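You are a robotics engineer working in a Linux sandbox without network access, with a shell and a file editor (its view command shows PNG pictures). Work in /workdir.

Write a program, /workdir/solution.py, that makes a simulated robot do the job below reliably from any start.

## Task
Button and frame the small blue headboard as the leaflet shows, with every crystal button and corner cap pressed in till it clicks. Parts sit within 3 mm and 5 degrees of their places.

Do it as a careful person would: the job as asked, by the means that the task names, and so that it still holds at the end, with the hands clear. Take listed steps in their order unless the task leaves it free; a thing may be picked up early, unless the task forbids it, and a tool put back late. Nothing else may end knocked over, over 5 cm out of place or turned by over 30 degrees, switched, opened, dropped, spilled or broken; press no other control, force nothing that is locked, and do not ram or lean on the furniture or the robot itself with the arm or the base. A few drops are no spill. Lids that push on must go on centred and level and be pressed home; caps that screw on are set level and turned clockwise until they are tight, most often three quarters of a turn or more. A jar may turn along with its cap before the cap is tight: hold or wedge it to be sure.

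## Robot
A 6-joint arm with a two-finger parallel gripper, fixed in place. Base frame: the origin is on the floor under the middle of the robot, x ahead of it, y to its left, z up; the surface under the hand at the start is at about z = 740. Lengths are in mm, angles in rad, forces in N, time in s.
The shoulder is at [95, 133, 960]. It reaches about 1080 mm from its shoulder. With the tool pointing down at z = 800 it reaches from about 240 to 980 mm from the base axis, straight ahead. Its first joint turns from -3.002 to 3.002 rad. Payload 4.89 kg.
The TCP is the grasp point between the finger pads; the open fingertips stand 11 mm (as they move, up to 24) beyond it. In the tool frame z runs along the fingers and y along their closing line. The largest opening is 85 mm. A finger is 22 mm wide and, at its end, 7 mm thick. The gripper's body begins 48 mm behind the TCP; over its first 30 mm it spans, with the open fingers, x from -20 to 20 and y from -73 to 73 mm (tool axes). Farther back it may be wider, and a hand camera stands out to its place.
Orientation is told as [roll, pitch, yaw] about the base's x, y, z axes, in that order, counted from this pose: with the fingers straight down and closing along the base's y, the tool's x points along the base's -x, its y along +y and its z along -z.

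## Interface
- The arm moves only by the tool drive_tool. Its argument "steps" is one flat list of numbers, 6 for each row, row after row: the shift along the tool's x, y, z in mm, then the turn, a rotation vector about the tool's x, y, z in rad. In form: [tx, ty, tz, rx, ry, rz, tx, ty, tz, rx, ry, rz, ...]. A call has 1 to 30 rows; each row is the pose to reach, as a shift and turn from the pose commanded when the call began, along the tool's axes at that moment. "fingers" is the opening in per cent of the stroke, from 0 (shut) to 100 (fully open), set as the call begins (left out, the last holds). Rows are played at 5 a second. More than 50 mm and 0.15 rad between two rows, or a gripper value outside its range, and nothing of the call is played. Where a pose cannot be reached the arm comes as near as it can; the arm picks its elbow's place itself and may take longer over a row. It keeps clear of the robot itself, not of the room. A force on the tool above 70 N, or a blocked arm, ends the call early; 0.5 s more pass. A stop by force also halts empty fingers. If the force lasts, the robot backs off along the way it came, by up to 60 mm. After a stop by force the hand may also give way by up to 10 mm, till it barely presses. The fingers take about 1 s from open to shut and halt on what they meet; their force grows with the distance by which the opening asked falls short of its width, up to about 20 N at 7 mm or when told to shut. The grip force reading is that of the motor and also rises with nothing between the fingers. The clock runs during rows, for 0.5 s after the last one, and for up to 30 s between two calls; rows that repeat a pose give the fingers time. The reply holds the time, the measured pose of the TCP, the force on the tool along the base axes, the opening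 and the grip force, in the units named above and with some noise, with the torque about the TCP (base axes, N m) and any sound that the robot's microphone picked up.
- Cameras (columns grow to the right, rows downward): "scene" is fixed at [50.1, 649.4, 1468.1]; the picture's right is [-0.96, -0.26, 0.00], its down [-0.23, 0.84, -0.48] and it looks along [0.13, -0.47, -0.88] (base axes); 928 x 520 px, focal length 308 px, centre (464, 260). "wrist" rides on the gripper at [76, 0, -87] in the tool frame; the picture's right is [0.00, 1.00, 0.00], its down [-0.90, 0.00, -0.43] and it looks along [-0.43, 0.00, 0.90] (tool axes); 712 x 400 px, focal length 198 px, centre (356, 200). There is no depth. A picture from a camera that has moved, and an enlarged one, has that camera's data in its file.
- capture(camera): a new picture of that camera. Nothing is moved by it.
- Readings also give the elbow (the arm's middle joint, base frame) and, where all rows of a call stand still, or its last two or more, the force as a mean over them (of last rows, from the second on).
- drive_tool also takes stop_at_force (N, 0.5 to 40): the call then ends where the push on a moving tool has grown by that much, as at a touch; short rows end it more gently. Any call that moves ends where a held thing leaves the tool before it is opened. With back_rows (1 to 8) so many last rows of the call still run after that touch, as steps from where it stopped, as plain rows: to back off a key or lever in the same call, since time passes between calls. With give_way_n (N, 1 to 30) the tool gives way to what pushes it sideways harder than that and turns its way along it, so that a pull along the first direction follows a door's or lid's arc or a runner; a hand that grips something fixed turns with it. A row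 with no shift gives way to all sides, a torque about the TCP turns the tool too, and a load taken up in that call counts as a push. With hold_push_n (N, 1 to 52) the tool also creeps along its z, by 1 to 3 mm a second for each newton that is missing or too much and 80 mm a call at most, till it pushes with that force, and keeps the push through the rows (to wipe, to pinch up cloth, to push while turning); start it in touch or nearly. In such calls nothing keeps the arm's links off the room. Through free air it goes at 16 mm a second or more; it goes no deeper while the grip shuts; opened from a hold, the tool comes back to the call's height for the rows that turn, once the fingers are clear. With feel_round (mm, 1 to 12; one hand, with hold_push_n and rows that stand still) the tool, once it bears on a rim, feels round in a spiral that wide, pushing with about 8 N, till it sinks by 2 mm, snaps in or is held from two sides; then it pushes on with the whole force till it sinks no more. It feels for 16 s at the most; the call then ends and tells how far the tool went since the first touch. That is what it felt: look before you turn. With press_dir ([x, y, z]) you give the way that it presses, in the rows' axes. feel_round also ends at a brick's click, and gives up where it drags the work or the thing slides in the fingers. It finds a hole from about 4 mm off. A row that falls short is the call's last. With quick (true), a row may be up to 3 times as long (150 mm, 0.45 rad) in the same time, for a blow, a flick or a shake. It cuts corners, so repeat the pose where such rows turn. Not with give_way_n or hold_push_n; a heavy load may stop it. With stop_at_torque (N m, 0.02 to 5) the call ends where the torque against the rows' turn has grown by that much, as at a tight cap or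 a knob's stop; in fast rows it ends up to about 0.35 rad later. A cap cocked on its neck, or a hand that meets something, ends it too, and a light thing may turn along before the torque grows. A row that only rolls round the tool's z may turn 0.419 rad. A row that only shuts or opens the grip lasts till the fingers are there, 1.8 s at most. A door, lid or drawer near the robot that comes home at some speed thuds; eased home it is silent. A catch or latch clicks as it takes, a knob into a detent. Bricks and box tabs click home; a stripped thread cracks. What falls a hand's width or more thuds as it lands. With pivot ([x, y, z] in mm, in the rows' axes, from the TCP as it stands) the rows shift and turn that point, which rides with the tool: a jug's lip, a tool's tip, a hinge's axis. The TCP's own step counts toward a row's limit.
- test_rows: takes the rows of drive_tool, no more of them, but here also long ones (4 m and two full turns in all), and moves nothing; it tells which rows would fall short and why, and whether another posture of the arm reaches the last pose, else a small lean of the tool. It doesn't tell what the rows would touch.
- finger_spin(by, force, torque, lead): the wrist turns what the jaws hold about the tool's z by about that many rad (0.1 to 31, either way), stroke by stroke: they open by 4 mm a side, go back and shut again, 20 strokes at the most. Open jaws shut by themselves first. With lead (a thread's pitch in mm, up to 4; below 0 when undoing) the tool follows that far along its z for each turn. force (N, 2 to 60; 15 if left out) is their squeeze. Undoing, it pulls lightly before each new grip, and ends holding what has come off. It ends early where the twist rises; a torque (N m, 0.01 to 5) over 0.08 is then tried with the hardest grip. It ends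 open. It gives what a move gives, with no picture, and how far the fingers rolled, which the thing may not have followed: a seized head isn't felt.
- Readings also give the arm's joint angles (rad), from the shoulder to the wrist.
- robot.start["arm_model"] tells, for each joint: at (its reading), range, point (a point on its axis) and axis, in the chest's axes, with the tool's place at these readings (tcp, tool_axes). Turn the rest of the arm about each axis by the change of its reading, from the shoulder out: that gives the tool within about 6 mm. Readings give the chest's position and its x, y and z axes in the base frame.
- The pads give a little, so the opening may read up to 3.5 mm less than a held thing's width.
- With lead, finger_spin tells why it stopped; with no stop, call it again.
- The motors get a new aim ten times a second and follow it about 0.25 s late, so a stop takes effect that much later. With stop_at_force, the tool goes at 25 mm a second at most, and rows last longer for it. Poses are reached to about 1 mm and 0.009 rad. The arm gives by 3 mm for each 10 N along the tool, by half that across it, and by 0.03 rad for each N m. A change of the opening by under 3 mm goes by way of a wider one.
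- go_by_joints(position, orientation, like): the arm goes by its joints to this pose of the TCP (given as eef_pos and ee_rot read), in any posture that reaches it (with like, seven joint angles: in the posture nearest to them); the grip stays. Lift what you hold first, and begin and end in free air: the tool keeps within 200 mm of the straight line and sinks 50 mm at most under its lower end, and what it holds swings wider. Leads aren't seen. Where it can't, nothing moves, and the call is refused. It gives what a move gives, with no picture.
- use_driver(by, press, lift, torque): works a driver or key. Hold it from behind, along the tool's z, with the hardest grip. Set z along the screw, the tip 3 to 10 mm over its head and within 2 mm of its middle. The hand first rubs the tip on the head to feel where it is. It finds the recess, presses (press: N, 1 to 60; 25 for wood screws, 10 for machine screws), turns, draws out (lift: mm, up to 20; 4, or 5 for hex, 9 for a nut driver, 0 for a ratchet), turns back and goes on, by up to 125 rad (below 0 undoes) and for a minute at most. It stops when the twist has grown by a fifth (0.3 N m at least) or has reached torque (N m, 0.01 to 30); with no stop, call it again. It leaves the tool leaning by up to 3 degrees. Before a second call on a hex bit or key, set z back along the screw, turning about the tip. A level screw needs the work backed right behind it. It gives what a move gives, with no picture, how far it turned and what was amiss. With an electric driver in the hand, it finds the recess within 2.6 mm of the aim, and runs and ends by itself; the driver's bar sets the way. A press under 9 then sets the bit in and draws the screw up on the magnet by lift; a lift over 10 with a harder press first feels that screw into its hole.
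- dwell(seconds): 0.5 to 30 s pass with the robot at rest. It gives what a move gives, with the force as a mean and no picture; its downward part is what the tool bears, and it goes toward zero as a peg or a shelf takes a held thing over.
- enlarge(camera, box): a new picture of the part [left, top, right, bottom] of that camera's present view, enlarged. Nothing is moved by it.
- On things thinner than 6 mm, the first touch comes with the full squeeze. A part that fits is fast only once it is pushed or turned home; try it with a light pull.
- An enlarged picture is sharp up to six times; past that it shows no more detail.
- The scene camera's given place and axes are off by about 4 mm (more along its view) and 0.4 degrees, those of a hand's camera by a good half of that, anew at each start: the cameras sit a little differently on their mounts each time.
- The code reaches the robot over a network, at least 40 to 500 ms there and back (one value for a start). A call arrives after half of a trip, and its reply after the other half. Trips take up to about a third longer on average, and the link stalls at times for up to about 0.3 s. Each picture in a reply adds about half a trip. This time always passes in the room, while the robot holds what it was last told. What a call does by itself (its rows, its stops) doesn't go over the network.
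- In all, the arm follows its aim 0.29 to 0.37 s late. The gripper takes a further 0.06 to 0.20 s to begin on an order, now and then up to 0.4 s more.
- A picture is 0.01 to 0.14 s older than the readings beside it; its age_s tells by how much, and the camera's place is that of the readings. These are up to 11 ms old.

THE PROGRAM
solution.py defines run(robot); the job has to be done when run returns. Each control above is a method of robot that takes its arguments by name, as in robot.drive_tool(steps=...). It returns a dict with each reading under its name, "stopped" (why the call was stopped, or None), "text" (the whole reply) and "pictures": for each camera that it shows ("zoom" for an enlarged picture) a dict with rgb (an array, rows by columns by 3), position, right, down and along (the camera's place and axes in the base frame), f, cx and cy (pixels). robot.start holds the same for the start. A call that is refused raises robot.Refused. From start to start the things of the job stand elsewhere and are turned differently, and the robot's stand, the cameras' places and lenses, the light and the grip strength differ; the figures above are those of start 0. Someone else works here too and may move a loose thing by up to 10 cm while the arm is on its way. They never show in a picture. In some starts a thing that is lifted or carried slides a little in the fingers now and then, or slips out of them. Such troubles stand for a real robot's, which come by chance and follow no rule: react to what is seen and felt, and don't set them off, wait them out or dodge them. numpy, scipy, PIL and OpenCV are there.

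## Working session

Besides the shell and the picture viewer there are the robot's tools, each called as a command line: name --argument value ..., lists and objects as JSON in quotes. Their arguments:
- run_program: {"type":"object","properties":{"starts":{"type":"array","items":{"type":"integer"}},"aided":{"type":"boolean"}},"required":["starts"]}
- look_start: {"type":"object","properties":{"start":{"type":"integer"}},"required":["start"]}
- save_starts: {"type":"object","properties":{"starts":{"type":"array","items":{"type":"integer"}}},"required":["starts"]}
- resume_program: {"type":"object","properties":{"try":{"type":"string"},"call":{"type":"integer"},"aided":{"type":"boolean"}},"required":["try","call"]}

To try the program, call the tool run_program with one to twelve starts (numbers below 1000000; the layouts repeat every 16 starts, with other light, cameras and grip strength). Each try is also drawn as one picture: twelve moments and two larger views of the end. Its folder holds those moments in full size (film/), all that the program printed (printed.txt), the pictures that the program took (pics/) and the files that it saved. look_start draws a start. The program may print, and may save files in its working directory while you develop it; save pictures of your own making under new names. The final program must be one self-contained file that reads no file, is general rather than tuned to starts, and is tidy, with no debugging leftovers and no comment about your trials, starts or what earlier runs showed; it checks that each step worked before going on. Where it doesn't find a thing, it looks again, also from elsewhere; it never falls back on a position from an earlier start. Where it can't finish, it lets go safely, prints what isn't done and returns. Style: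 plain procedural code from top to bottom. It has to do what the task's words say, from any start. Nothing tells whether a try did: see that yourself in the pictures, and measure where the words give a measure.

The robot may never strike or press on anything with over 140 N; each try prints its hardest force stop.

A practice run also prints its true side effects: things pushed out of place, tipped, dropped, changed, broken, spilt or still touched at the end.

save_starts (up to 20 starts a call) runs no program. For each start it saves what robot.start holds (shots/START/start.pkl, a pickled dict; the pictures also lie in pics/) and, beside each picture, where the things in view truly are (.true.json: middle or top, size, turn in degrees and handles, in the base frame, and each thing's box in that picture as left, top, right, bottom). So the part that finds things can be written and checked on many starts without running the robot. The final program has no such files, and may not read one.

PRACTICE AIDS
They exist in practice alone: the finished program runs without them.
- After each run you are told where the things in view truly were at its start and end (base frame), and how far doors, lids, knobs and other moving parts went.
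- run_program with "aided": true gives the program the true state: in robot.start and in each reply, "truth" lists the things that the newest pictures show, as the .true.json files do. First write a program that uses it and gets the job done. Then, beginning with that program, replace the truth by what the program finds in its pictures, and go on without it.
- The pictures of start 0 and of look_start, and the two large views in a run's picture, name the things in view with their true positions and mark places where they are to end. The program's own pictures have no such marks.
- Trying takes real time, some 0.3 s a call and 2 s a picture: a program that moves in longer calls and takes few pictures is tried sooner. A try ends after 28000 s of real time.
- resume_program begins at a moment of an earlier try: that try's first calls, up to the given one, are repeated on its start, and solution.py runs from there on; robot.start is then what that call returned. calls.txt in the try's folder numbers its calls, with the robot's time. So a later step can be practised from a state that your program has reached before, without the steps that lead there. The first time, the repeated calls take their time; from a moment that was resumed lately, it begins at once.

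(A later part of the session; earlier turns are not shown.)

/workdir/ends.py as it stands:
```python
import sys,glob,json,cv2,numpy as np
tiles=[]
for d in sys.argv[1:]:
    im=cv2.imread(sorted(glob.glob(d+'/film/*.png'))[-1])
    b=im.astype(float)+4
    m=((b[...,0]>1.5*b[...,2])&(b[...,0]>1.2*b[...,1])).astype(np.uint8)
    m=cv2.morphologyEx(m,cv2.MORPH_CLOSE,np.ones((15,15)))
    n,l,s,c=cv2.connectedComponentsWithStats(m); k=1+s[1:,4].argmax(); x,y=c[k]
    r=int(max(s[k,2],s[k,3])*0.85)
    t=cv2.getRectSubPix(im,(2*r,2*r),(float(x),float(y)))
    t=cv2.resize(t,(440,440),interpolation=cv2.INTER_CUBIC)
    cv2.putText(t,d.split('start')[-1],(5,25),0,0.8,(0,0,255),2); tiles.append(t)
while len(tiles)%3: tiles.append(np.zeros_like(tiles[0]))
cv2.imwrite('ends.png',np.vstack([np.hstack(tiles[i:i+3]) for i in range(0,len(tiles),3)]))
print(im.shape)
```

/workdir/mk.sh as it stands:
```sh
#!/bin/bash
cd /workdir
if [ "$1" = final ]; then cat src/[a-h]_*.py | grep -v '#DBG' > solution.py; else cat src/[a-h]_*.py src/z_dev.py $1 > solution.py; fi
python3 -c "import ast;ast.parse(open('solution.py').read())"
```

View /workdir/ends.png

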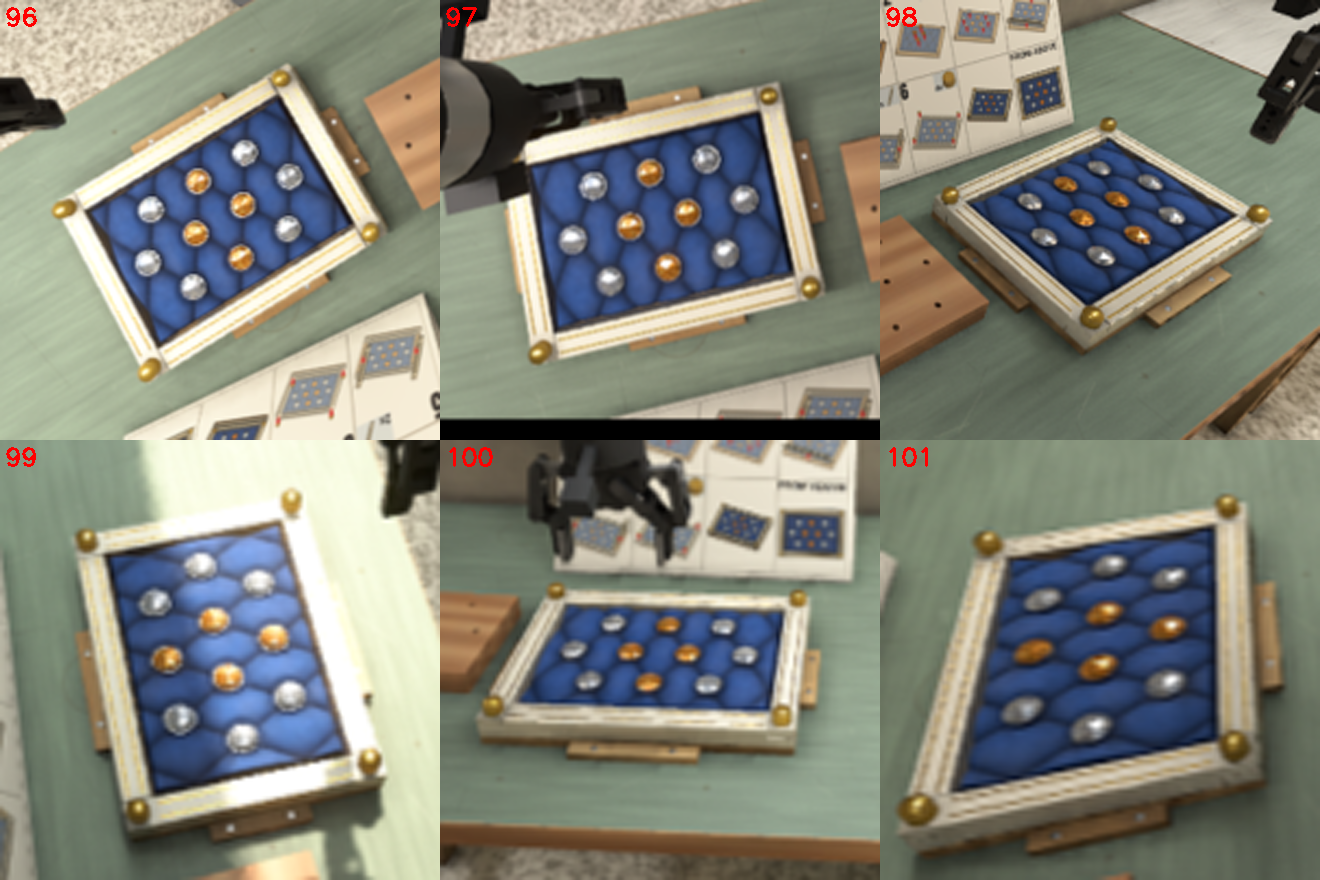

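View /workdir/runs/020_start97/film.png

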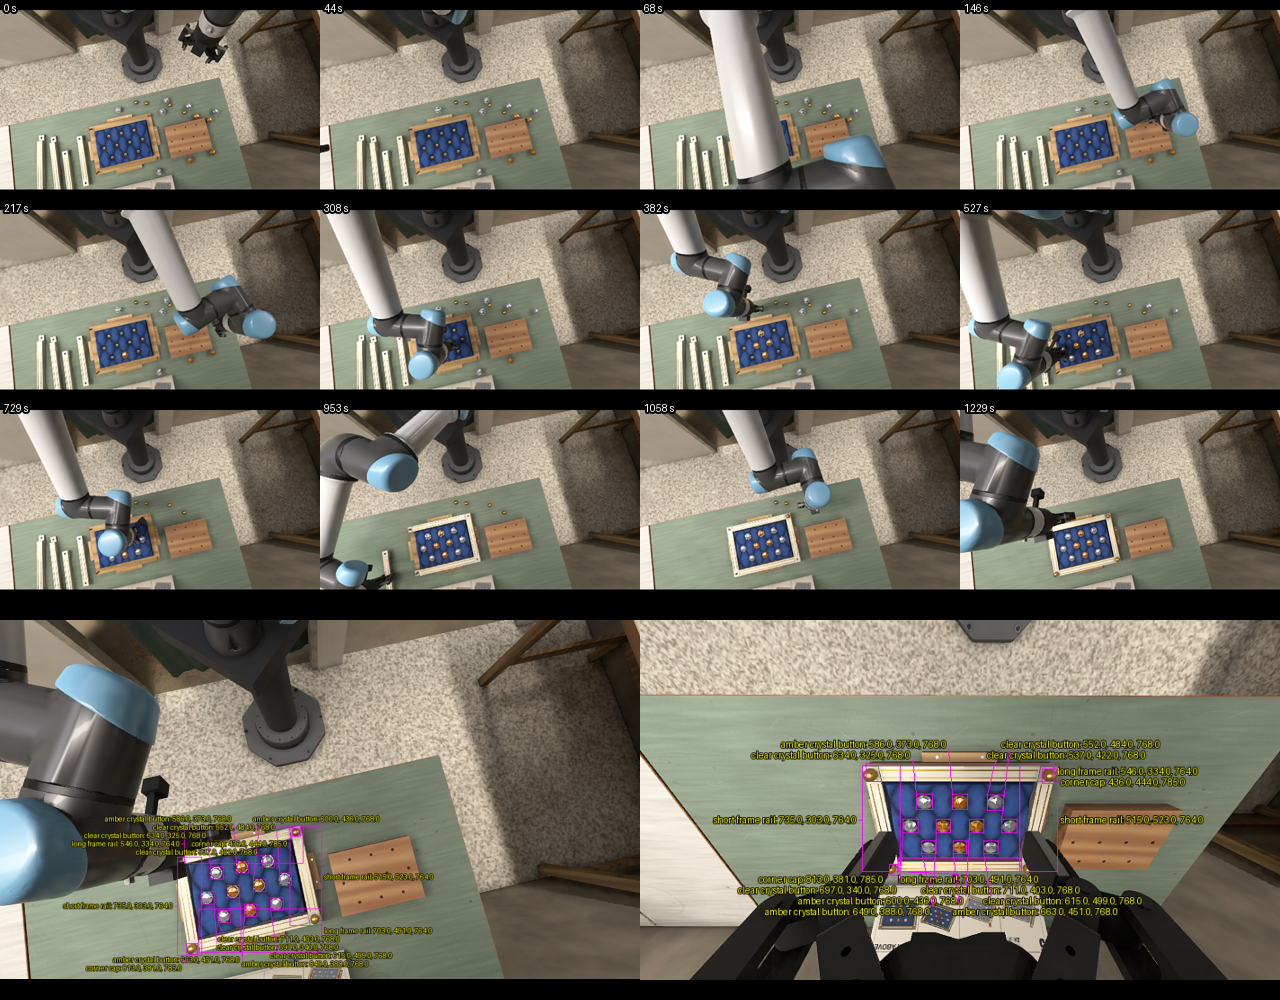

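run_program --starts '[102,103,104,105,106,107]' --aided false

```text
start 102: the program ran to its end; ended at 1154 s after 721 calls; force stops 0; side effects: none; picture: runs/021_start102/film.png
truly, at the start (base frame, mm): long frame rail middle [883.0, 149.0, 752.0], turned 47.0 degrees; short frame rail middle [731.0, 195.0, 752.0], turned 45.0 degrees; long frame rail middle [888.0, 31.0, 752.0], turned 38.0 degrees; short frame rail middle [906.0, 278.0, 752.0], turned 55.0 degrees; clear crystal button middle [563.0, 646.0, 754.0], turned -138.0 degrees; clear crystal button middle [151.0, 665.0, 754.0], turned -86.0 degrees; clear crystal button middle [337.0, 783.0, 750.0], turned 78.0 degrees; clear crystal button middle [139.0, 606.0, 754.0], turned -41.0 degrees; clear crystal button middle [615.0, 598.0, 754.0], turned 123.0 degrees; clear crystal button middle [244.0, 615.0, 754.0], turned 61.0 degrees; amber crystal button middle [313.0, 414.0, 754.0], turned 140.0 degrees; amber crystal button middle [184.0, 574.0, 754.0], turned 4.0 degrees; amber crystal button middle [499.0, 675.0, 755.0], turned 136.0 degrees; amber crystal button middle [321.0, 522.0, 754.0], turned -52.0 degrees; corner cap middle [576.0, 741.0, 748.0], turned 6.0 degrees; corner cap middle [380.0, 307.0, 748.0], turned -144.0 degrees
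truly, at the end (base frame, mm): long frame rail middle [511.0, 298.0, 764.0], turned 135.0 degrees; short frame rail middle [479.0, 488.0, 764.0], turned 45.0 degrees; long frame rail middle [669.0, 455.0, 764.0], turned 135.0 degrees; short frame rail middle [699.0, 266.0, 764.0], turned 45.0 degrees; clear crystal button middle [599.0, 290.0, 768.0], turned -169.0 degrees; clear crystal button middle [581.0, 464.0, 768.0], turned -133.0 degrees; clear crystal button middle [503.0, 386.0, 768.0], turned 41.0 degrees; clear crystal button middle [677.0, 367.0, 768.0], turned -85.0 degrees; clear crystal button middle [518.0, 449.0, 768.0], turned 123.0 degrees; clear crystal button middle [662.0, 305.0, 768.0], turned 14.0 degrees; amber crystal button middle [614.0, 353.0, 768.0], turned 124.0 degrees; amber crystal button middle [629.0, 416.0, 768.0], turned -45.0 degrees; amber crystal button middle [551.0, 338.0, 768.0], turned -34.0 degrees; amber crystal button middle [566.0, 401.0, 768.0], turned -84.0 degrees; corner cap middle [558.0, 566.0, 785.0], turned 5.0 degrees; corner cap middle [779.0, 345.0, 786.0], turned -143.0 degrees
The headboard is buttoned and framed.

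start 103: the program ran to its end; ended at 1441 s after 934 calls; force stops 0; side effects: none; picture: runs/021_start103/film.png
truly, at the start (base frame, mm): long frame rail middle [935.0, 54.0, 752.0], turned -136.0 degrees; short frame rail middle [802.0, 114.0, 752.0], turned 40.0 degrees; long frame rail middle [988.0, -79.0, 752.0], turned -148.0 degrees; short frame rail middle [793.0, 0.0, 752.0], turned -141.0 degrees; clear crystal button middle [398.0, 260.0, 754.0], turned 64.0 degrees; clear crystal button middle [554.0, 595.0, 754.0], turned -118.0 degrees; clear crystal button middle [250.0, 472.0, 754.0], turned -43.0 degrees; clear crystal button middle [239.0, 399.0, 754.0], turned -61.0 degrees; clear crystal button middle [353.0, 421.0, 754.0], turned -21.0 degrees; clear crystal button middle [309.0, 513.0, 754.0], turned 123.0 degrees; amber crystal button middle [286.0, 643.0, 754.0], turned -106.0 degrees; amber crystal button middle [500.0, 651.0, 754.0], turned -12.0 degrees; amber crystal button middle [451.0, 376.0, 754.0], turned 135.0 degrees; amber crystal button middle [684.0, 453.0, 754.0], turned -35.0 degrees; corner cap middle [253.0, 371.0, 748.0], turned -106.0 degrees; corner cap middle [358.0, 717.0, 748.0], turned -39.0 degrees
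truly, at the end (base frame, mm): long frame rail middle [703.0, 349.0, 764.0], turned -45.0 degrees; short frame rail middle [514.0, 381.0, 764.0], turned 45.0 degrees; long frame rail middle [545.0, 192.0, 764.0], turned -45.0 degrees; short frame rail middle [735.0, 161.0, 764.0], turned -135.0 degrees; clear crystal button middle [696.0, 199.0, 768.0], turned 48.0 degrees; clear crystal button middle [552.0, 343.0, 768.0], turned -132.0 degrees; clear crystal button middle [633.0, 184.0, 768.0], turned -87.0 degrees; clear crystal button middle [615.0, 358.0, 768.0], turned -91.0 degrees; clear crystal button middle [537.0, 280.0, 768.0], turned -50.0 degrees; clear crystal button middle [711.0, 262.0, 768.0], turned 78.0 degrees; amber crystal button middle [648.0, 247.0, 768.0], turned -150.0 degrees; amber crystal button middle [585.0, 232.0, 768.0], turned 71.0 degrees; amber crystal button middle [600.0, 295.0, 768.0], turned 121.0 degrees; amber crystal button middle [663.0, 310.0, 768.0], turned -50.0 degrees; corner cap middle [592.0, 460.0, 785.0], turned -108.0 degrees; corner cap middle [435.0, 303.0, 786.0], turned -68.0 degrees
The headboard is buttoned and framed.

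start 104: the program ran to its end; ended at 1203 s after 774 calls; force stops 0; side effects: none; picture: runs/021_start104/film.png
truly, at the start (base frame, mm): long frame rail middle [1054.0, 170.0, 752.0], turned 40.0 degrees; short frame rail middle [901.0, 225.0, 752.0], turned -133.0 degrees; long frame rail middle [1077.0, 14.0, 752.0], turned -123.0 degrees; short frame rail middle [920.0, 148.0, 752.0], turned 47.0 degrees; clear crystal button middle [431.0, 436.0, 754.0], turned -143.0 degrees; clear crystal button middle [711.0, 640.0, 754.0], turned -143.0 degrees; clear crystal button middle [508.0, 360.0, 754.0], turned -150.0 degrees; clear crystal button middle [288.0, 653.0, 754.0], turned 98.0 degrees; clear crystal button middle [658.0, 696.0, 750.0], turned -25.0 degrees; clear crystal button middle [403.0, 750.0, 754.0], turned -8.0 degrees; amber crystal button middle [286.0, 564.0, 754.0], turned -175.0 degrees; amber crystal button middle [382.0, 698.0, 754.0], turned 146.0 degrees; amber crystal button middle [516.0, 475.0, 754.0], turned -57.0 degrees; amber crystal button middle [500.0, 814.0, 754.0], turned 7.0 degrees; corner cap middle [379.0, 458.0, 748.0], turned -6.0 degrees; corner cap middle [679.0, 682.0, 748.0], turned 58.0 degrees
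truly, at the end (base frame, mm): long frame rail middle [809.0, 456.0, 764.0], turned -45.0 degrees; short frame rail middle [621.0, 487.0, 764.0], turned -135.0 degrees; long frame rail middle [652.0, 298.0, 764.0], turned 135.0 degrees; short frame rail middle [841.0, 266.0, 764.0], turned 45.0 degrees; clear crystal button middle [817.0, 368.0, 768.0], turned -159.0 degrees; clear crystal button middle [721.0, 464.0, 768.0], turned -160.0 degrees; clear crystal button middle [803.0, 305.0, 768.0], turned -166.0 degrees; clear crystal button middle [658.0, 449.0, 768.0], turned 68.0 degrees; clear crystal button middle [740.0, 290.0, 768.0], turned -62.0 degrees; clear crystal button middle [643.0, 386.0, 768.0], turned 123.0 degrees; amber crystal button middle [692.0, 338.0, 768.0], turned 140.0 degrees; amber crystal button middle [769.0, 416.0, 768.0], turned 116.0 degrees; amber crystal button middle [706.0, 401.0, 768.0], turned -72.0 degrees; amber crystal button middle [754.0, 353.0, 768.0], turned -21.0 degrees; corner cap middle [542.0, 409.0, 786.0], turned -22.0 degrees; corner cap middle [762.0, 188.0, 785.0], turned 27.0 degrees
The headboard is buttoned and framed.

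start 105: the program ran to its end; ended at 1822 s after 944 calls; force stops 0; side effects: none; picture: runs/021_start105/film.png
truly, at the start (base frame, mm): long frame rail middle [791.0, 161.0, 752.0], turned 45.0 degrees; short frame rail middle [677.0, 229.0, 752.0], turned 37.0 degrees; long frame rail middle [866.0, 119.0, 752.0], turned -146.0 degrees; short frame rail middle [761.0, 221.0, 752.0], turned 45.0 degrees; clear crystal button middle [345.0, 389.0, 754.0], turned 34.0 degrees; clear crystal button middle [371.0, 343.0, 754.0], turned 138.0 degrees; clear crystal button middle [172.0, 748.0, 754.0], turned -85.0 degrees; clear crystal button middle [396.0, 826.0, 754.0], turned -22.0 degrees; clear crystal button middle [574.0, 613.0, 750.0], turned -159.0 degrees; clear crystal button middle [134.0, 605.0, 754.0], turned 166.0 degrees; amber crystal button middle [232.0, 645.0, 754.0], turned 86.0 degrees; amber crystal button middle [476.0, 705.0, 754.0], turned 152.0 degrees; amber crystal button middle [171.0, 550.0, 754.0], turned 21.0 degrees; amber crystal button middle [305.0, 422.0, 754.0], turned 39.0 degrees; corner cap middle [254.0, 869.0, 748.0], turned -14.0 degrees; corner cap middle [313.0, 498.0, 748.0], turned -58.0 degrees
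truly, at the end (base frame, mm): long frame rail middle [475.0, 334.0, 764.0], turned 135.0 degrees; short frame rail middle [442.0, 523.0, 764.0], turned 45.0 degrees; long frame rail middle [632.0, 492.0, 764.0], turned -45.0 degrees; short frame rail middle [665.0, 303.0, 764.0], turned 45.0 degrees; clear crystal button middle [466.0, 422.0, 768.0], turned 34.0 degrees; clear crystal button middle [544.0, 500.0, 768.0], turned 134.0 degrees; clear crystal button middle [563.0, 326.0, 768.0], turned 47.0 degrees; clear crystal button middle [626.0, 341.0, 768.0], turned -63.0 degrees; clear crystal button middle [481.0, 485.0, 768.0], turned -10.0 degrees; clear crystal button middle [640.0, 404.0, 768.0], turned 123.0 degrees; amber crystal button middle [515.0, 374.0, 768.0], turned 58.0 degrees; amber crystal button middle [529.0, 437.0, 768.0], turned 136.0 degrees; amber crystal button middle [592.0, 452.0, 768.0], turned -18.0 degrees; amber crystal button middle [577.0, 389.0, 768.0], turned 26.0 degrees; corner cap middle [742.0, 381.0, 785.0], turned -91.0 degrees; corner cap middle [521.0, 602.0, 786.0], turned -58.0 degrees
The headboard is buttoned and framed.

start 106: the program ran to its end; ended at 1194 s after 694 calls; force stops 0; side effects: none; picture: runs/021_start106/film.png
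truly, at the start (base frame, mm): long frame rail middle [982.0, -54.0, 752.0], turned 26.0 degrees; short frame rail middle [825.0, 154.0, 752.0], turned 50.0 degrees; long frame rail middle [866.0, 16.0, 752.0], turned 40.0 degrees; short frame rail middle [862.0, 100.0, 752.0], turned 45.0 degrees; clear crystal button middle [234.0, 588.0, 754.0], turned 20.0 degrees; clear crystal button middle [448.0, 426.0, 754.0], turned -175.0 degrees; clear crystal button middle [291.0, 519.0, 754.0], turned 74.0 degrees; clear crystal button middle [438.0, 279.0, 754.0], turned -34.0 degrees; clear crystal button middle [491.0, 694.0, 754.0], turned 164.0 degrees; clear crystal button middle [563.0, 682.0, 754.0], turned -15.0 degrees; amber crystal button middle [655.0, 553.0, 754.0], turned -98.0 degrees; amber crystal button middle [363.0, 477.0, 754.0], turned -2.0 degrees; amber crystal button middle [313.0, 657.0, 754.0], turned 79.0 degrees; amber crystal button middle [274.0, 652.0, 750.0], turned 53.0 degrees; corner cap middle [286.0, 630.0, 748.0], turned -64.0 degrees; corner cap middle [629.0, 569.0, 748.0], turned -57.0 degrees
truly, at the end (base frame, mm): long frame rail middle [738.0, 385.0, 764.0], turned 135.0 degrees; short frame rail middle [550.0, 416.0, 764.0], turned 45.0 degrees; long frame rail middle [581.0, 227.0, 764.0], turned 135.0 degrees; short frame rail middle [770.0, 196.0, 764.0], turned 45.0 degrees; clear crystal button middle [732.0, 234.0, 768.0], turned -25.0 degrees; clear crystal button middle [747.0, 297.0, 768.0], turned 170.0 degrees; clear crystal button middle [588.0, 378.0, 768.0], turned 46.0 degrees; clear crystal button middle [669.0, 219.0, 768.0], turned -48.0 degrees; clear crystal button middle [651.0, 393.0, 768.0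], turned 135.0 degrees; clear crystal button middle [573.0, 315.0, 768.0], turned -47.0 degrees; amber crystal button middle [699.0, 345.0, 768.0], turned -114.0 degrees; amber crystal button middle [684.0, 282.0, 768.0], turned -32.0 degrees; amber crystal button middle [621.0, 267.0, 768.0], turned -4.0 degrees; amber crystal button middle [636.0, 330.0, 768.0], turned -13.0 degrees; corner cap middle [471.0, 338.0, 786.0], turned -94.0 degrees; corner cap middle [628.0, 495.0, 786.0], turned 119.0 degrees
The headboard is buttoned and framed.

start 107: the program ran to its end; ended at 1634 s after 907 calls; force stops 0; side effects: none; picture: runs/021_start107/film.png
truly, at the start (base frame, mm): long frame rail middle [822.0, 115.0, 752.0], turned 41.0 degrees; short frame rail middle [739.0, 216.0, 752.0], turned 45.0 degrees; long frame rail middle [928.0, 43.0, 752.0], turned 33.0 degrees; short frame rail middle [806.0, 195.0, 752.0], turned -134.0 degrees; clear crystal button middle [194.0, 562.0, 754.0], turned -99.0 degrees; clear crystal button middle [290.0, 815.0, 754.0], turned -178.0 degrees; clear crystal button middle [230.0, 648.0, 754.0], turned -67.0 degrees; clear crystal button middle [267.0, 555.0, 754.0], turned -172.0 degrees; clear crystal button middle [206.0, 521.0, 754.0], turned -70.0 degrees; clear crystal button middle [483.0, 553.0, 750.0], turned -72.0 degrees; amber crystal button middle [143.0, 607.0, 754.0], turned -65.0 degrees; amber crystal button middle [505.0, 697.0, 754.0], turned -50.0 degrees; amber crystal button middle [584.0, 631.0, 754.0], turned -88.0 degrees; amber crystal button middle [340.0, 506.0, 754.0], turned -110.0 degrees; corner cap middle [247.0, 737.0, 748.0], turned 19.0 degrees;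 corner cap middle [315.0, 810.0, 748.0], turned 153.0 degrees
truly, at the end (base frame, mm): long frame rail middle [510.0, 298.0, 764.0], turned 135.0 degrees; short frame rail middle [700.0, 268.0, 764.0], turned 45.0 degrees; long frame rail middle [667.0, 457.0, 764.0], turned 135.0 degrees; short frame rail middle [477.0, 487.0, 764.0], turned -134.0 degrees; clear crystal button middle [676.0, 369.0, 768.0], turned -142.0 degrees; clear crystal button middle [661.0, 306.0, 768.0], turned 139.0 degrees; clear crystal button middle [579.0, 464.0, 768.0], turned -99.0 degrees; clear crystal button middle [598.0, 291.0, 768.0], turned 86.0 degrees; clear crystal button middle [516.0, 449.0, 768.0], turned -19.0 degrees; clear crystal button middle [502.0, 386.0, 768.0], turned -160.0 degrees; amber crystal button middle [613.0, 354.0, 768.0], turned -110.0 degrees; amber crystal button middle [550.0, 338.0, 768.0], turned -82.0 degrees; amber crystal button middle [627.0, 417.0, 768.0], turned -102.0 degrees; amber crystal button middle [565.0, 401.0, 768.0], turned -125.0 degrees; corner cap middle [622.0, 189.0, 786.0], turned -56.0 degrees; corner cap middle [556.0, 566.0, 785.0], turned 138.0 degrees
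The headboard is buttoned and framed.
```

```bash
cd /workdir; python3 ends.py runs/021_start10{2,3,4,5,6,7}; cat > surv.py <<'EOF'
import sys,re
for d in sys.argv[1:]:
    L=[l.split() for l in open(d+'/calls.txt') if re.match(r'\d+ ',l)]
    s=''.join('e' if l[3] in('enlarge','capture') else 'd' for l in L)
    runs=[(m.start()+1,L[m.start()][1],len(m.group())//2) for m in re.finditer(r'(?:de){9,}',s)]
    extra=set(' '.join(l[4:]) for l in L if len(l)>4)
    print(d,len(L),'long picture series (call,time,n):',runs,extra)
EOF
python3 surv.py runs/020_* runs/021_*; ls runs/021_start105/pics | head; ls runs/021_start105/pics | wc -l
```

```text
(400, 640, 3)
runs/020_start100 723 long picture series (call,time,n): [(1, '3.7', 25)] set()
runs/020_start101 681 long picture series (call,time,n): [(1, '2.6', 25)] set()
runs/020_start96 884 long picture series (call,time,n): [(1, '3.4', 25), (216, '374.7', 39)] set()
runs/020_start97 688 long picture series (call,time,n): [(1, '3.9', 25)] set()
runs/020_start98 780 long picture series (call,time,n): [(1, '2.8', 25), (363, '697.8', 9), (496, '960.7', 20)] set()
runs/020_start99 712 long picture series (call,time,n): [(1, '4.0', 25)] set()
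runs/021_start102 721 long picture series (call,time,n): [(1, '4.0', 25)] set()
runs/021_start103 934 long picture series (call,time,n): [(1, '2.9', 25), (163, '259.4', 32), (514, '793.6', 22), (647, '1011.8', 20)] set()
runs/021_start104 774 long picture series (call,time,n): [(1, '3.3', 25)] set()
runs/021_start105 944 long picture series (call,time,n): [(1, '3.1', 25), (467, '894.2', 29), (564, '1109.7', 20)] set()
runs/021_start106 694 long picture series (call,time,n): [(1, '4.1', 25)] set()
runs/021_start107 907 long picture series (call,time,n): [(1, '3.5', 25), (334, '587.9', 20), (630, '1139.5', 20)] set()
000_scene.json
000_scene.png
000_wrist.json
000_wrist.png
002_zoom.json
002_zoom.png
005_zoom.json
005_zoom.png
007_zoom.json
007_zoom.png
370
```

View /workdir/ends.png

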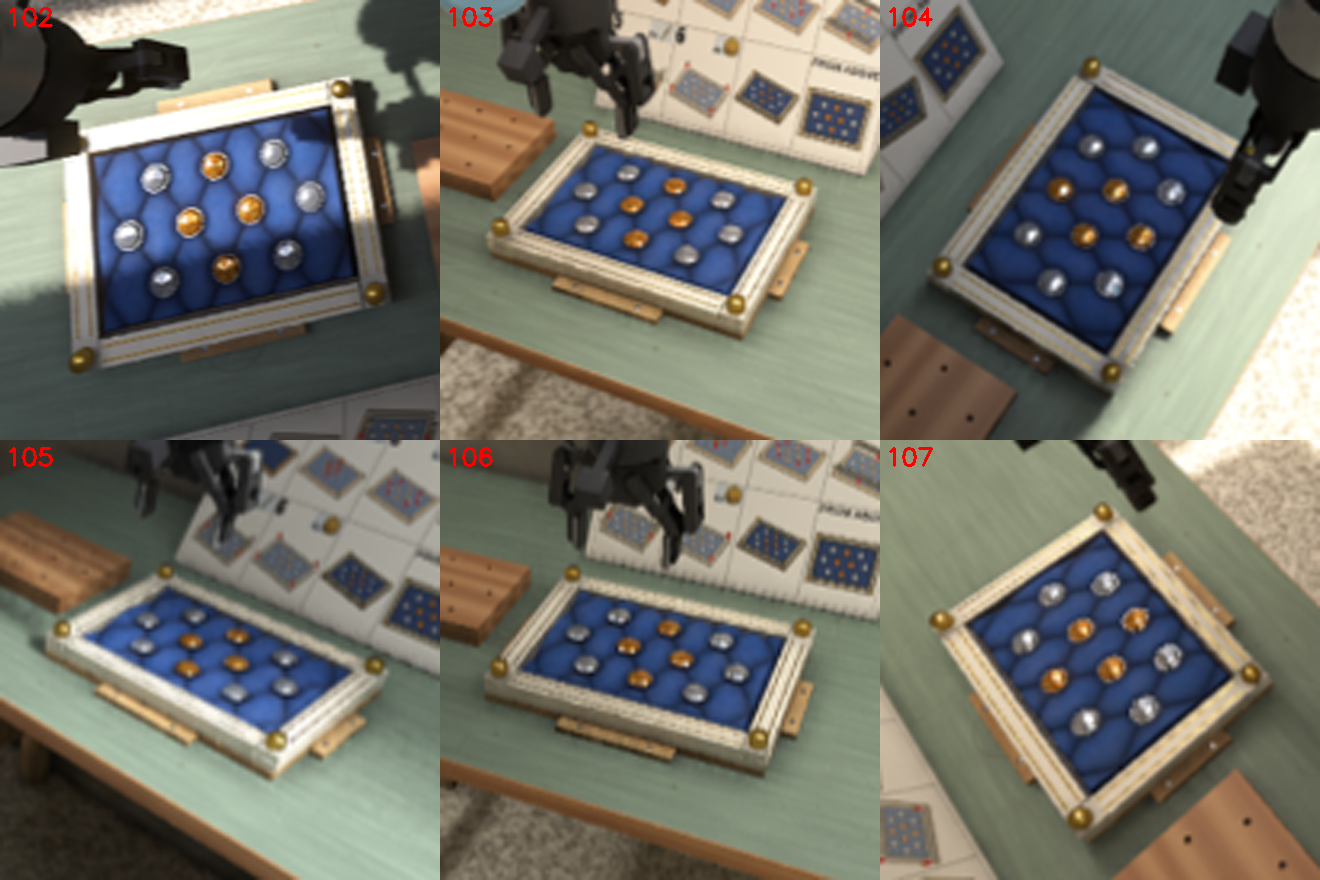

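```bash
cd /workdir; cat > before.py <<'EOF'
import sys,re,glob,json,cv2,numpy as np
rows=[]
for a in sys.argv[1:]:
    d,c=a.split(':'); c=int(c)
    L=[l.split() for l in open(d+'/calls.txt') if re.match(r'\d+ ',l)]
    pics=sorted(glob.glob(d+'/pics/*_zoom.png'),key=lambda p:int(p.split('/')[-1].split('_')[0]))
    en=[int(l[0]) for l in L if l[3]=='enlarge']
    assert len(en)==len(pics),(len(en),len(pics))
    s=''.join('e' if l[3]=='enlarge' else 'd' for l in L)
    print(a,s[c-40:c-1],'|',s[c-1:c+12])
    k=sum(e<c for e in en); row=[]
    for i in range(k-3,k+3):
        im=cv2.resize(cv2.imread(pics[i]),(320,180),interpolation=cv2.INTER_AREA)
        cv2.putText(im,'%s c%d'%(d.split('start')[-1],en[i]),(3,16),0,0.55,(0,0,255),2); row.append(im)
    rows.append(np.hstack(row))
cv2.imwrite('before.png',np.vstack(rows))
EOF
python3 before.py runs/020_start96:216 runs/020_start98:496 runs/021_start103:163 runs/021_start103:514 runs/021_start103:647 runs/021_start105:467 runs/021_start105:564 runs/021_start107:334 runs/021_start107:630
python3 - <<'EOF'
import cv2,numpy as np
cv2.imwrite('/workdir/two.png',np.hstack([cv2.imread('/workdir/runs/021_start%d/film.png'%k)[620:980,640:] for k in (102,104)]))
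EOF
```

```text
runs/020_start96:216 dddddedededededddddeddddddddddddddddddd | dedededededed
runs/020_start98:496 ddddddddddddddddddedededdddeddddddddddd | dedededededed
runs/021_start103:163 dddddededddddedddddddddeddddddddedddddd | dedededededed
runs/021_start103:514 dddededddddeddddddddddddeddddddddeddddd | dedededededed
runs/021_start103:647 dddddddddddddddddddedededddddeddddddddd | dedededededed
runs/021_start105:467 edddddedddddddddddedddddedddddddedddddd | dedededededed
runs/021_start105:564 ddeddddddddddddddedededddddeddddddddddd | dedededededed
runs/021_start107:334 ddeddddddddedddddddedededddddeddddddddd | dedededededed
runs/021_start107:630 ddddddddddddddddddedededddddedddddddddd | dedededededed
```

View /workdir/before.png

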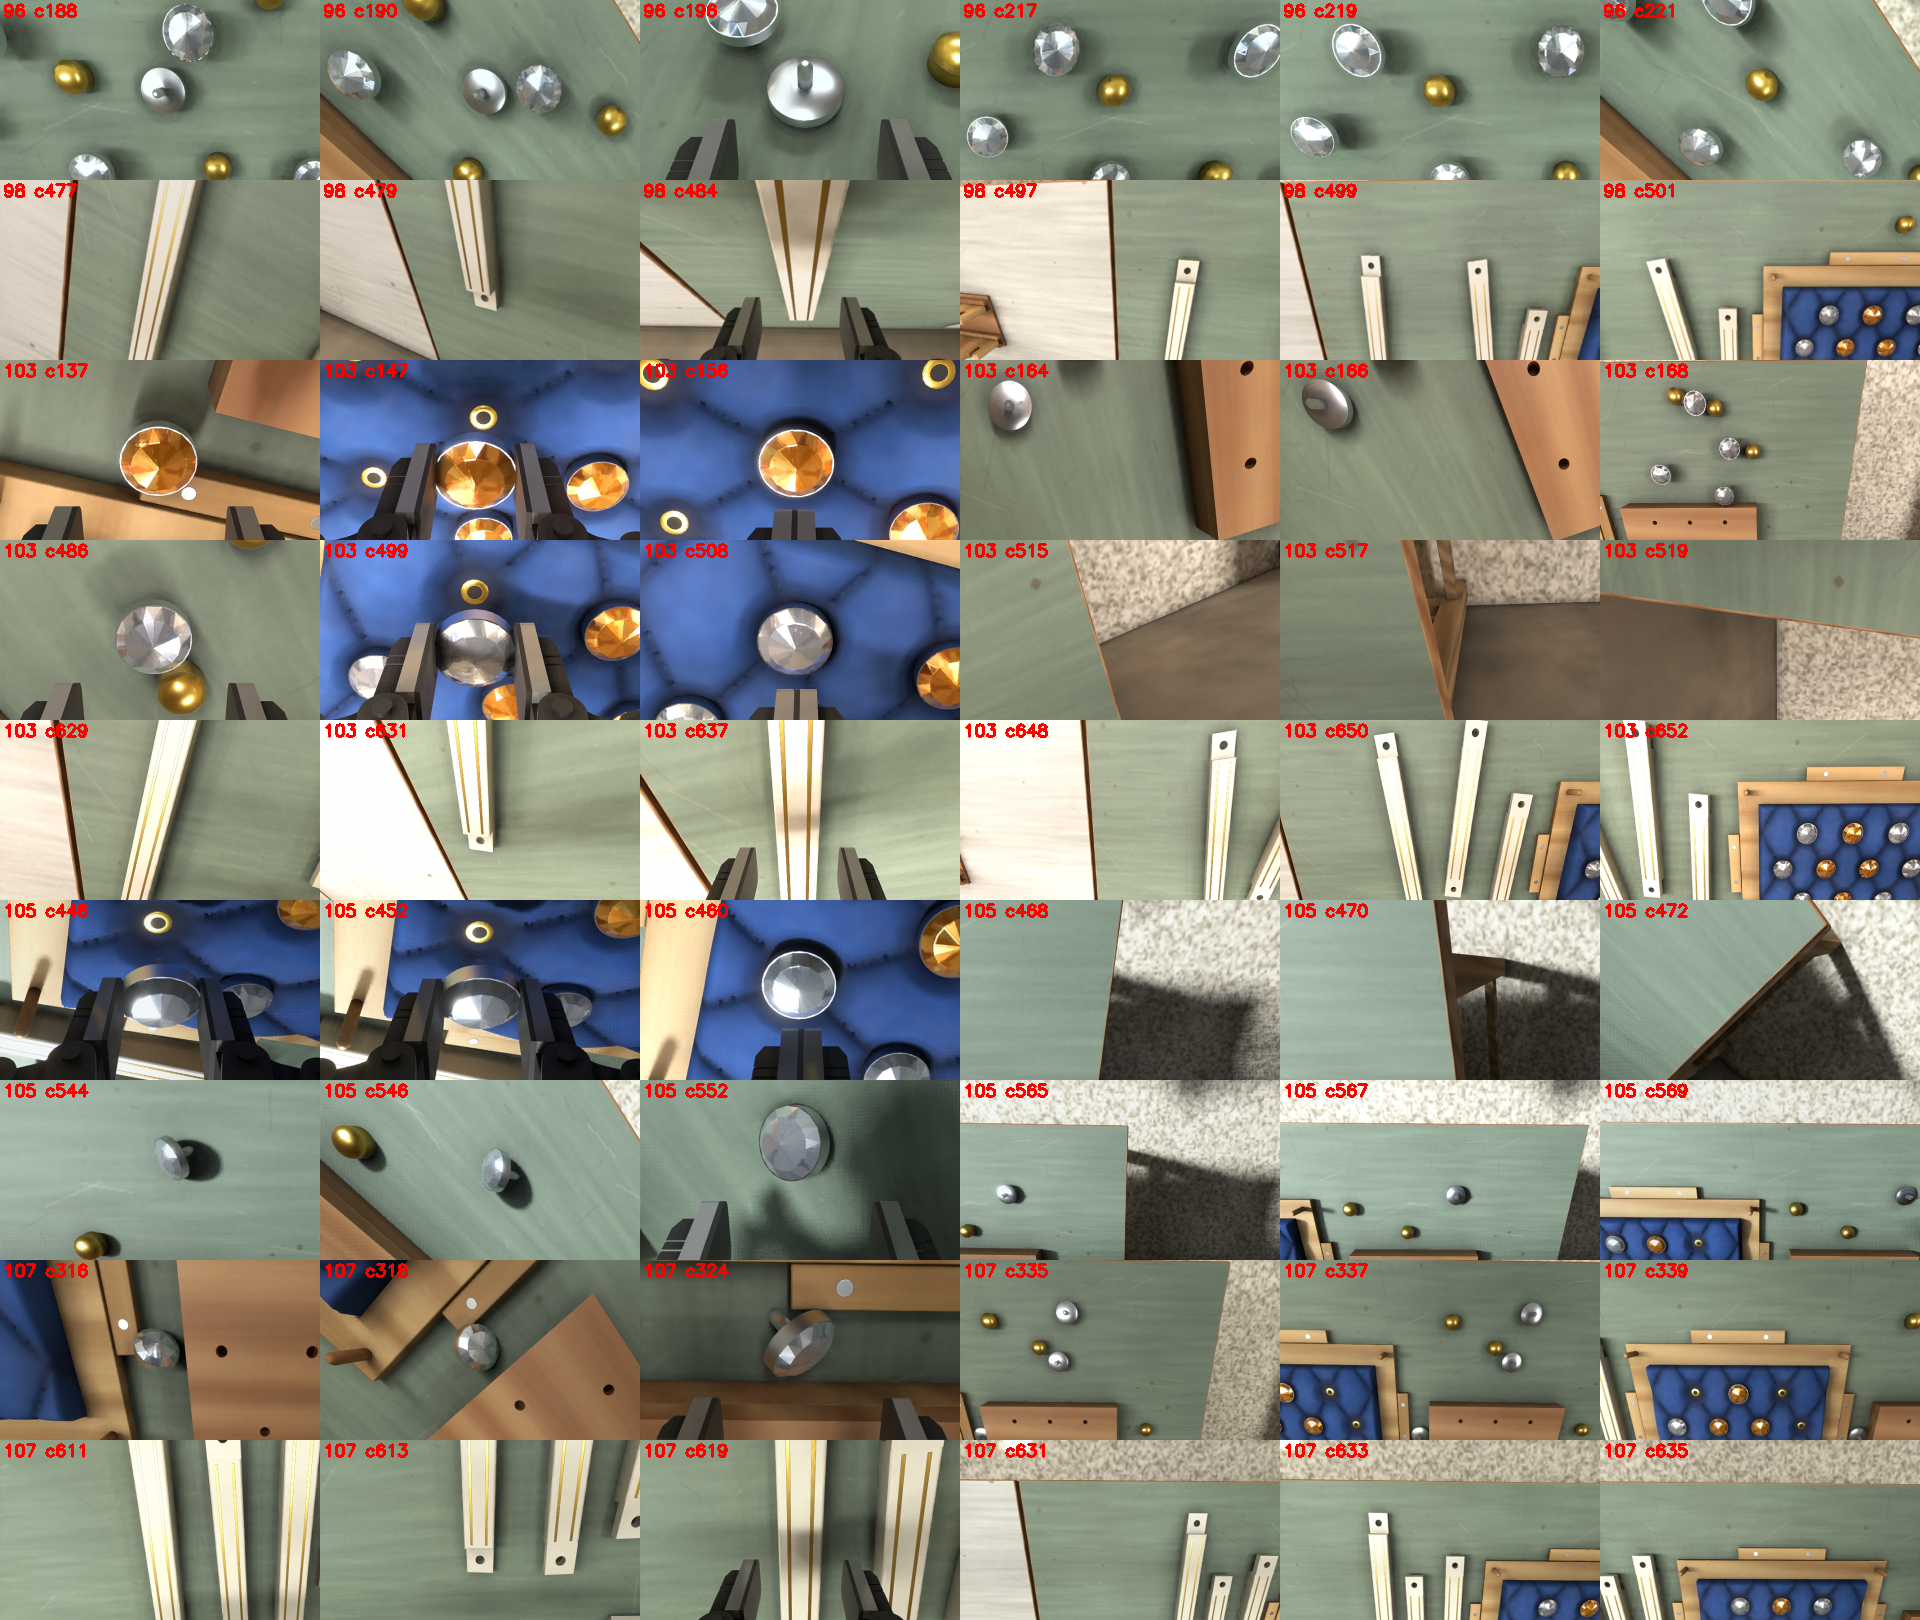

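View /workdir/two.png

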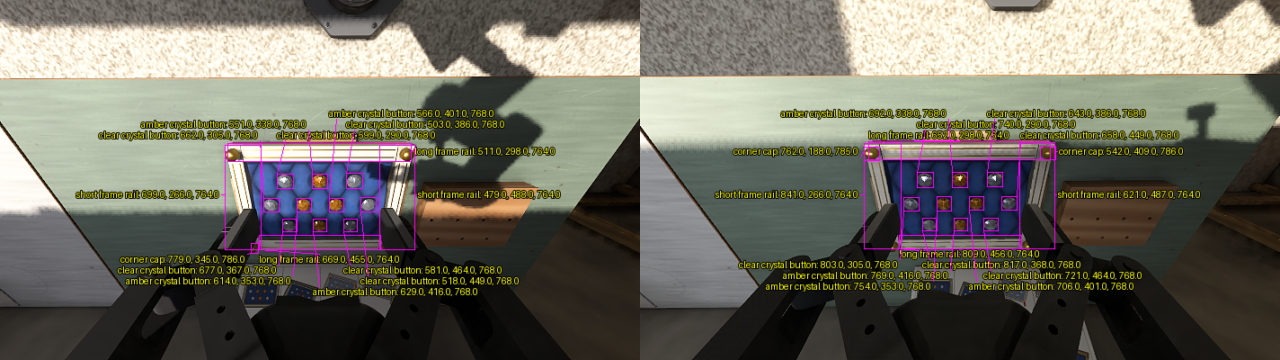

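```bash
cd /workdir; cat lg.py; ./mk.sh; tail -3 solution.py | cut -c1-150
```

```text
import sys,re
# print only jobs that did not go the plain way
for d in sys.argv[1:]:
    print('=====',d)
    t=open(d+'/printed.txt').read().replace('.'*3000,'').replace(' '*3000,'')
    jobs=re.split(r'(?m)^(?=JOB)',t)
    def short(j):
        out=[]
        for l in j.split('\n'):
            if re.match(r'    \S+ \[.* g\d',l):
                if not ('WRONG' in l or ('FALSE' in l and not re.search(r'cap .* m(0\.[89]|1)',l))): continue
                l=re.sub(r' f0.00','',l)
            if l.startswith('  down') and 'False' in l: continue
            if l.startswith('  hover') and float(l.split()[1])>0.5: continue
            if l.startswith('  seated') and float(l.split()[1])>0.7: continue
            if l.startswith('  press') and re.search(r'height -?0\.',l) and l.endswith('True True'): continue
            l=re.sub(r' +',' ',l).replace('[ ','[')
            if l.startswith(' grip'): l=l.split('[')[0]
            if l.strip(): out.append(l[:170])
        return '\n'.join(out)
    print(short(jobs[0][jobs[0].find('SURVEY'):]))
    for j in jobs[1:]:
        n=lambda k: len(re.findall(k,j))
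        if n('  grasp')>1 or n('  insert')!=1 or n('  press')!=1 or n('SURVEY|WRONG|SLIP|HEARD|STOP|travel|NOT |Not fin')or n('sink')>1 or n(r'  down.*True'): print(short(j))
    _run(_Spy(robot)); note('real', round(_time.time() - _t0), 'cpu', round(_time.process_time())); print(' ' * 3000 + 'end')

def list_jobs(w): return [make_job(w, *s) for s in STEPS]
```

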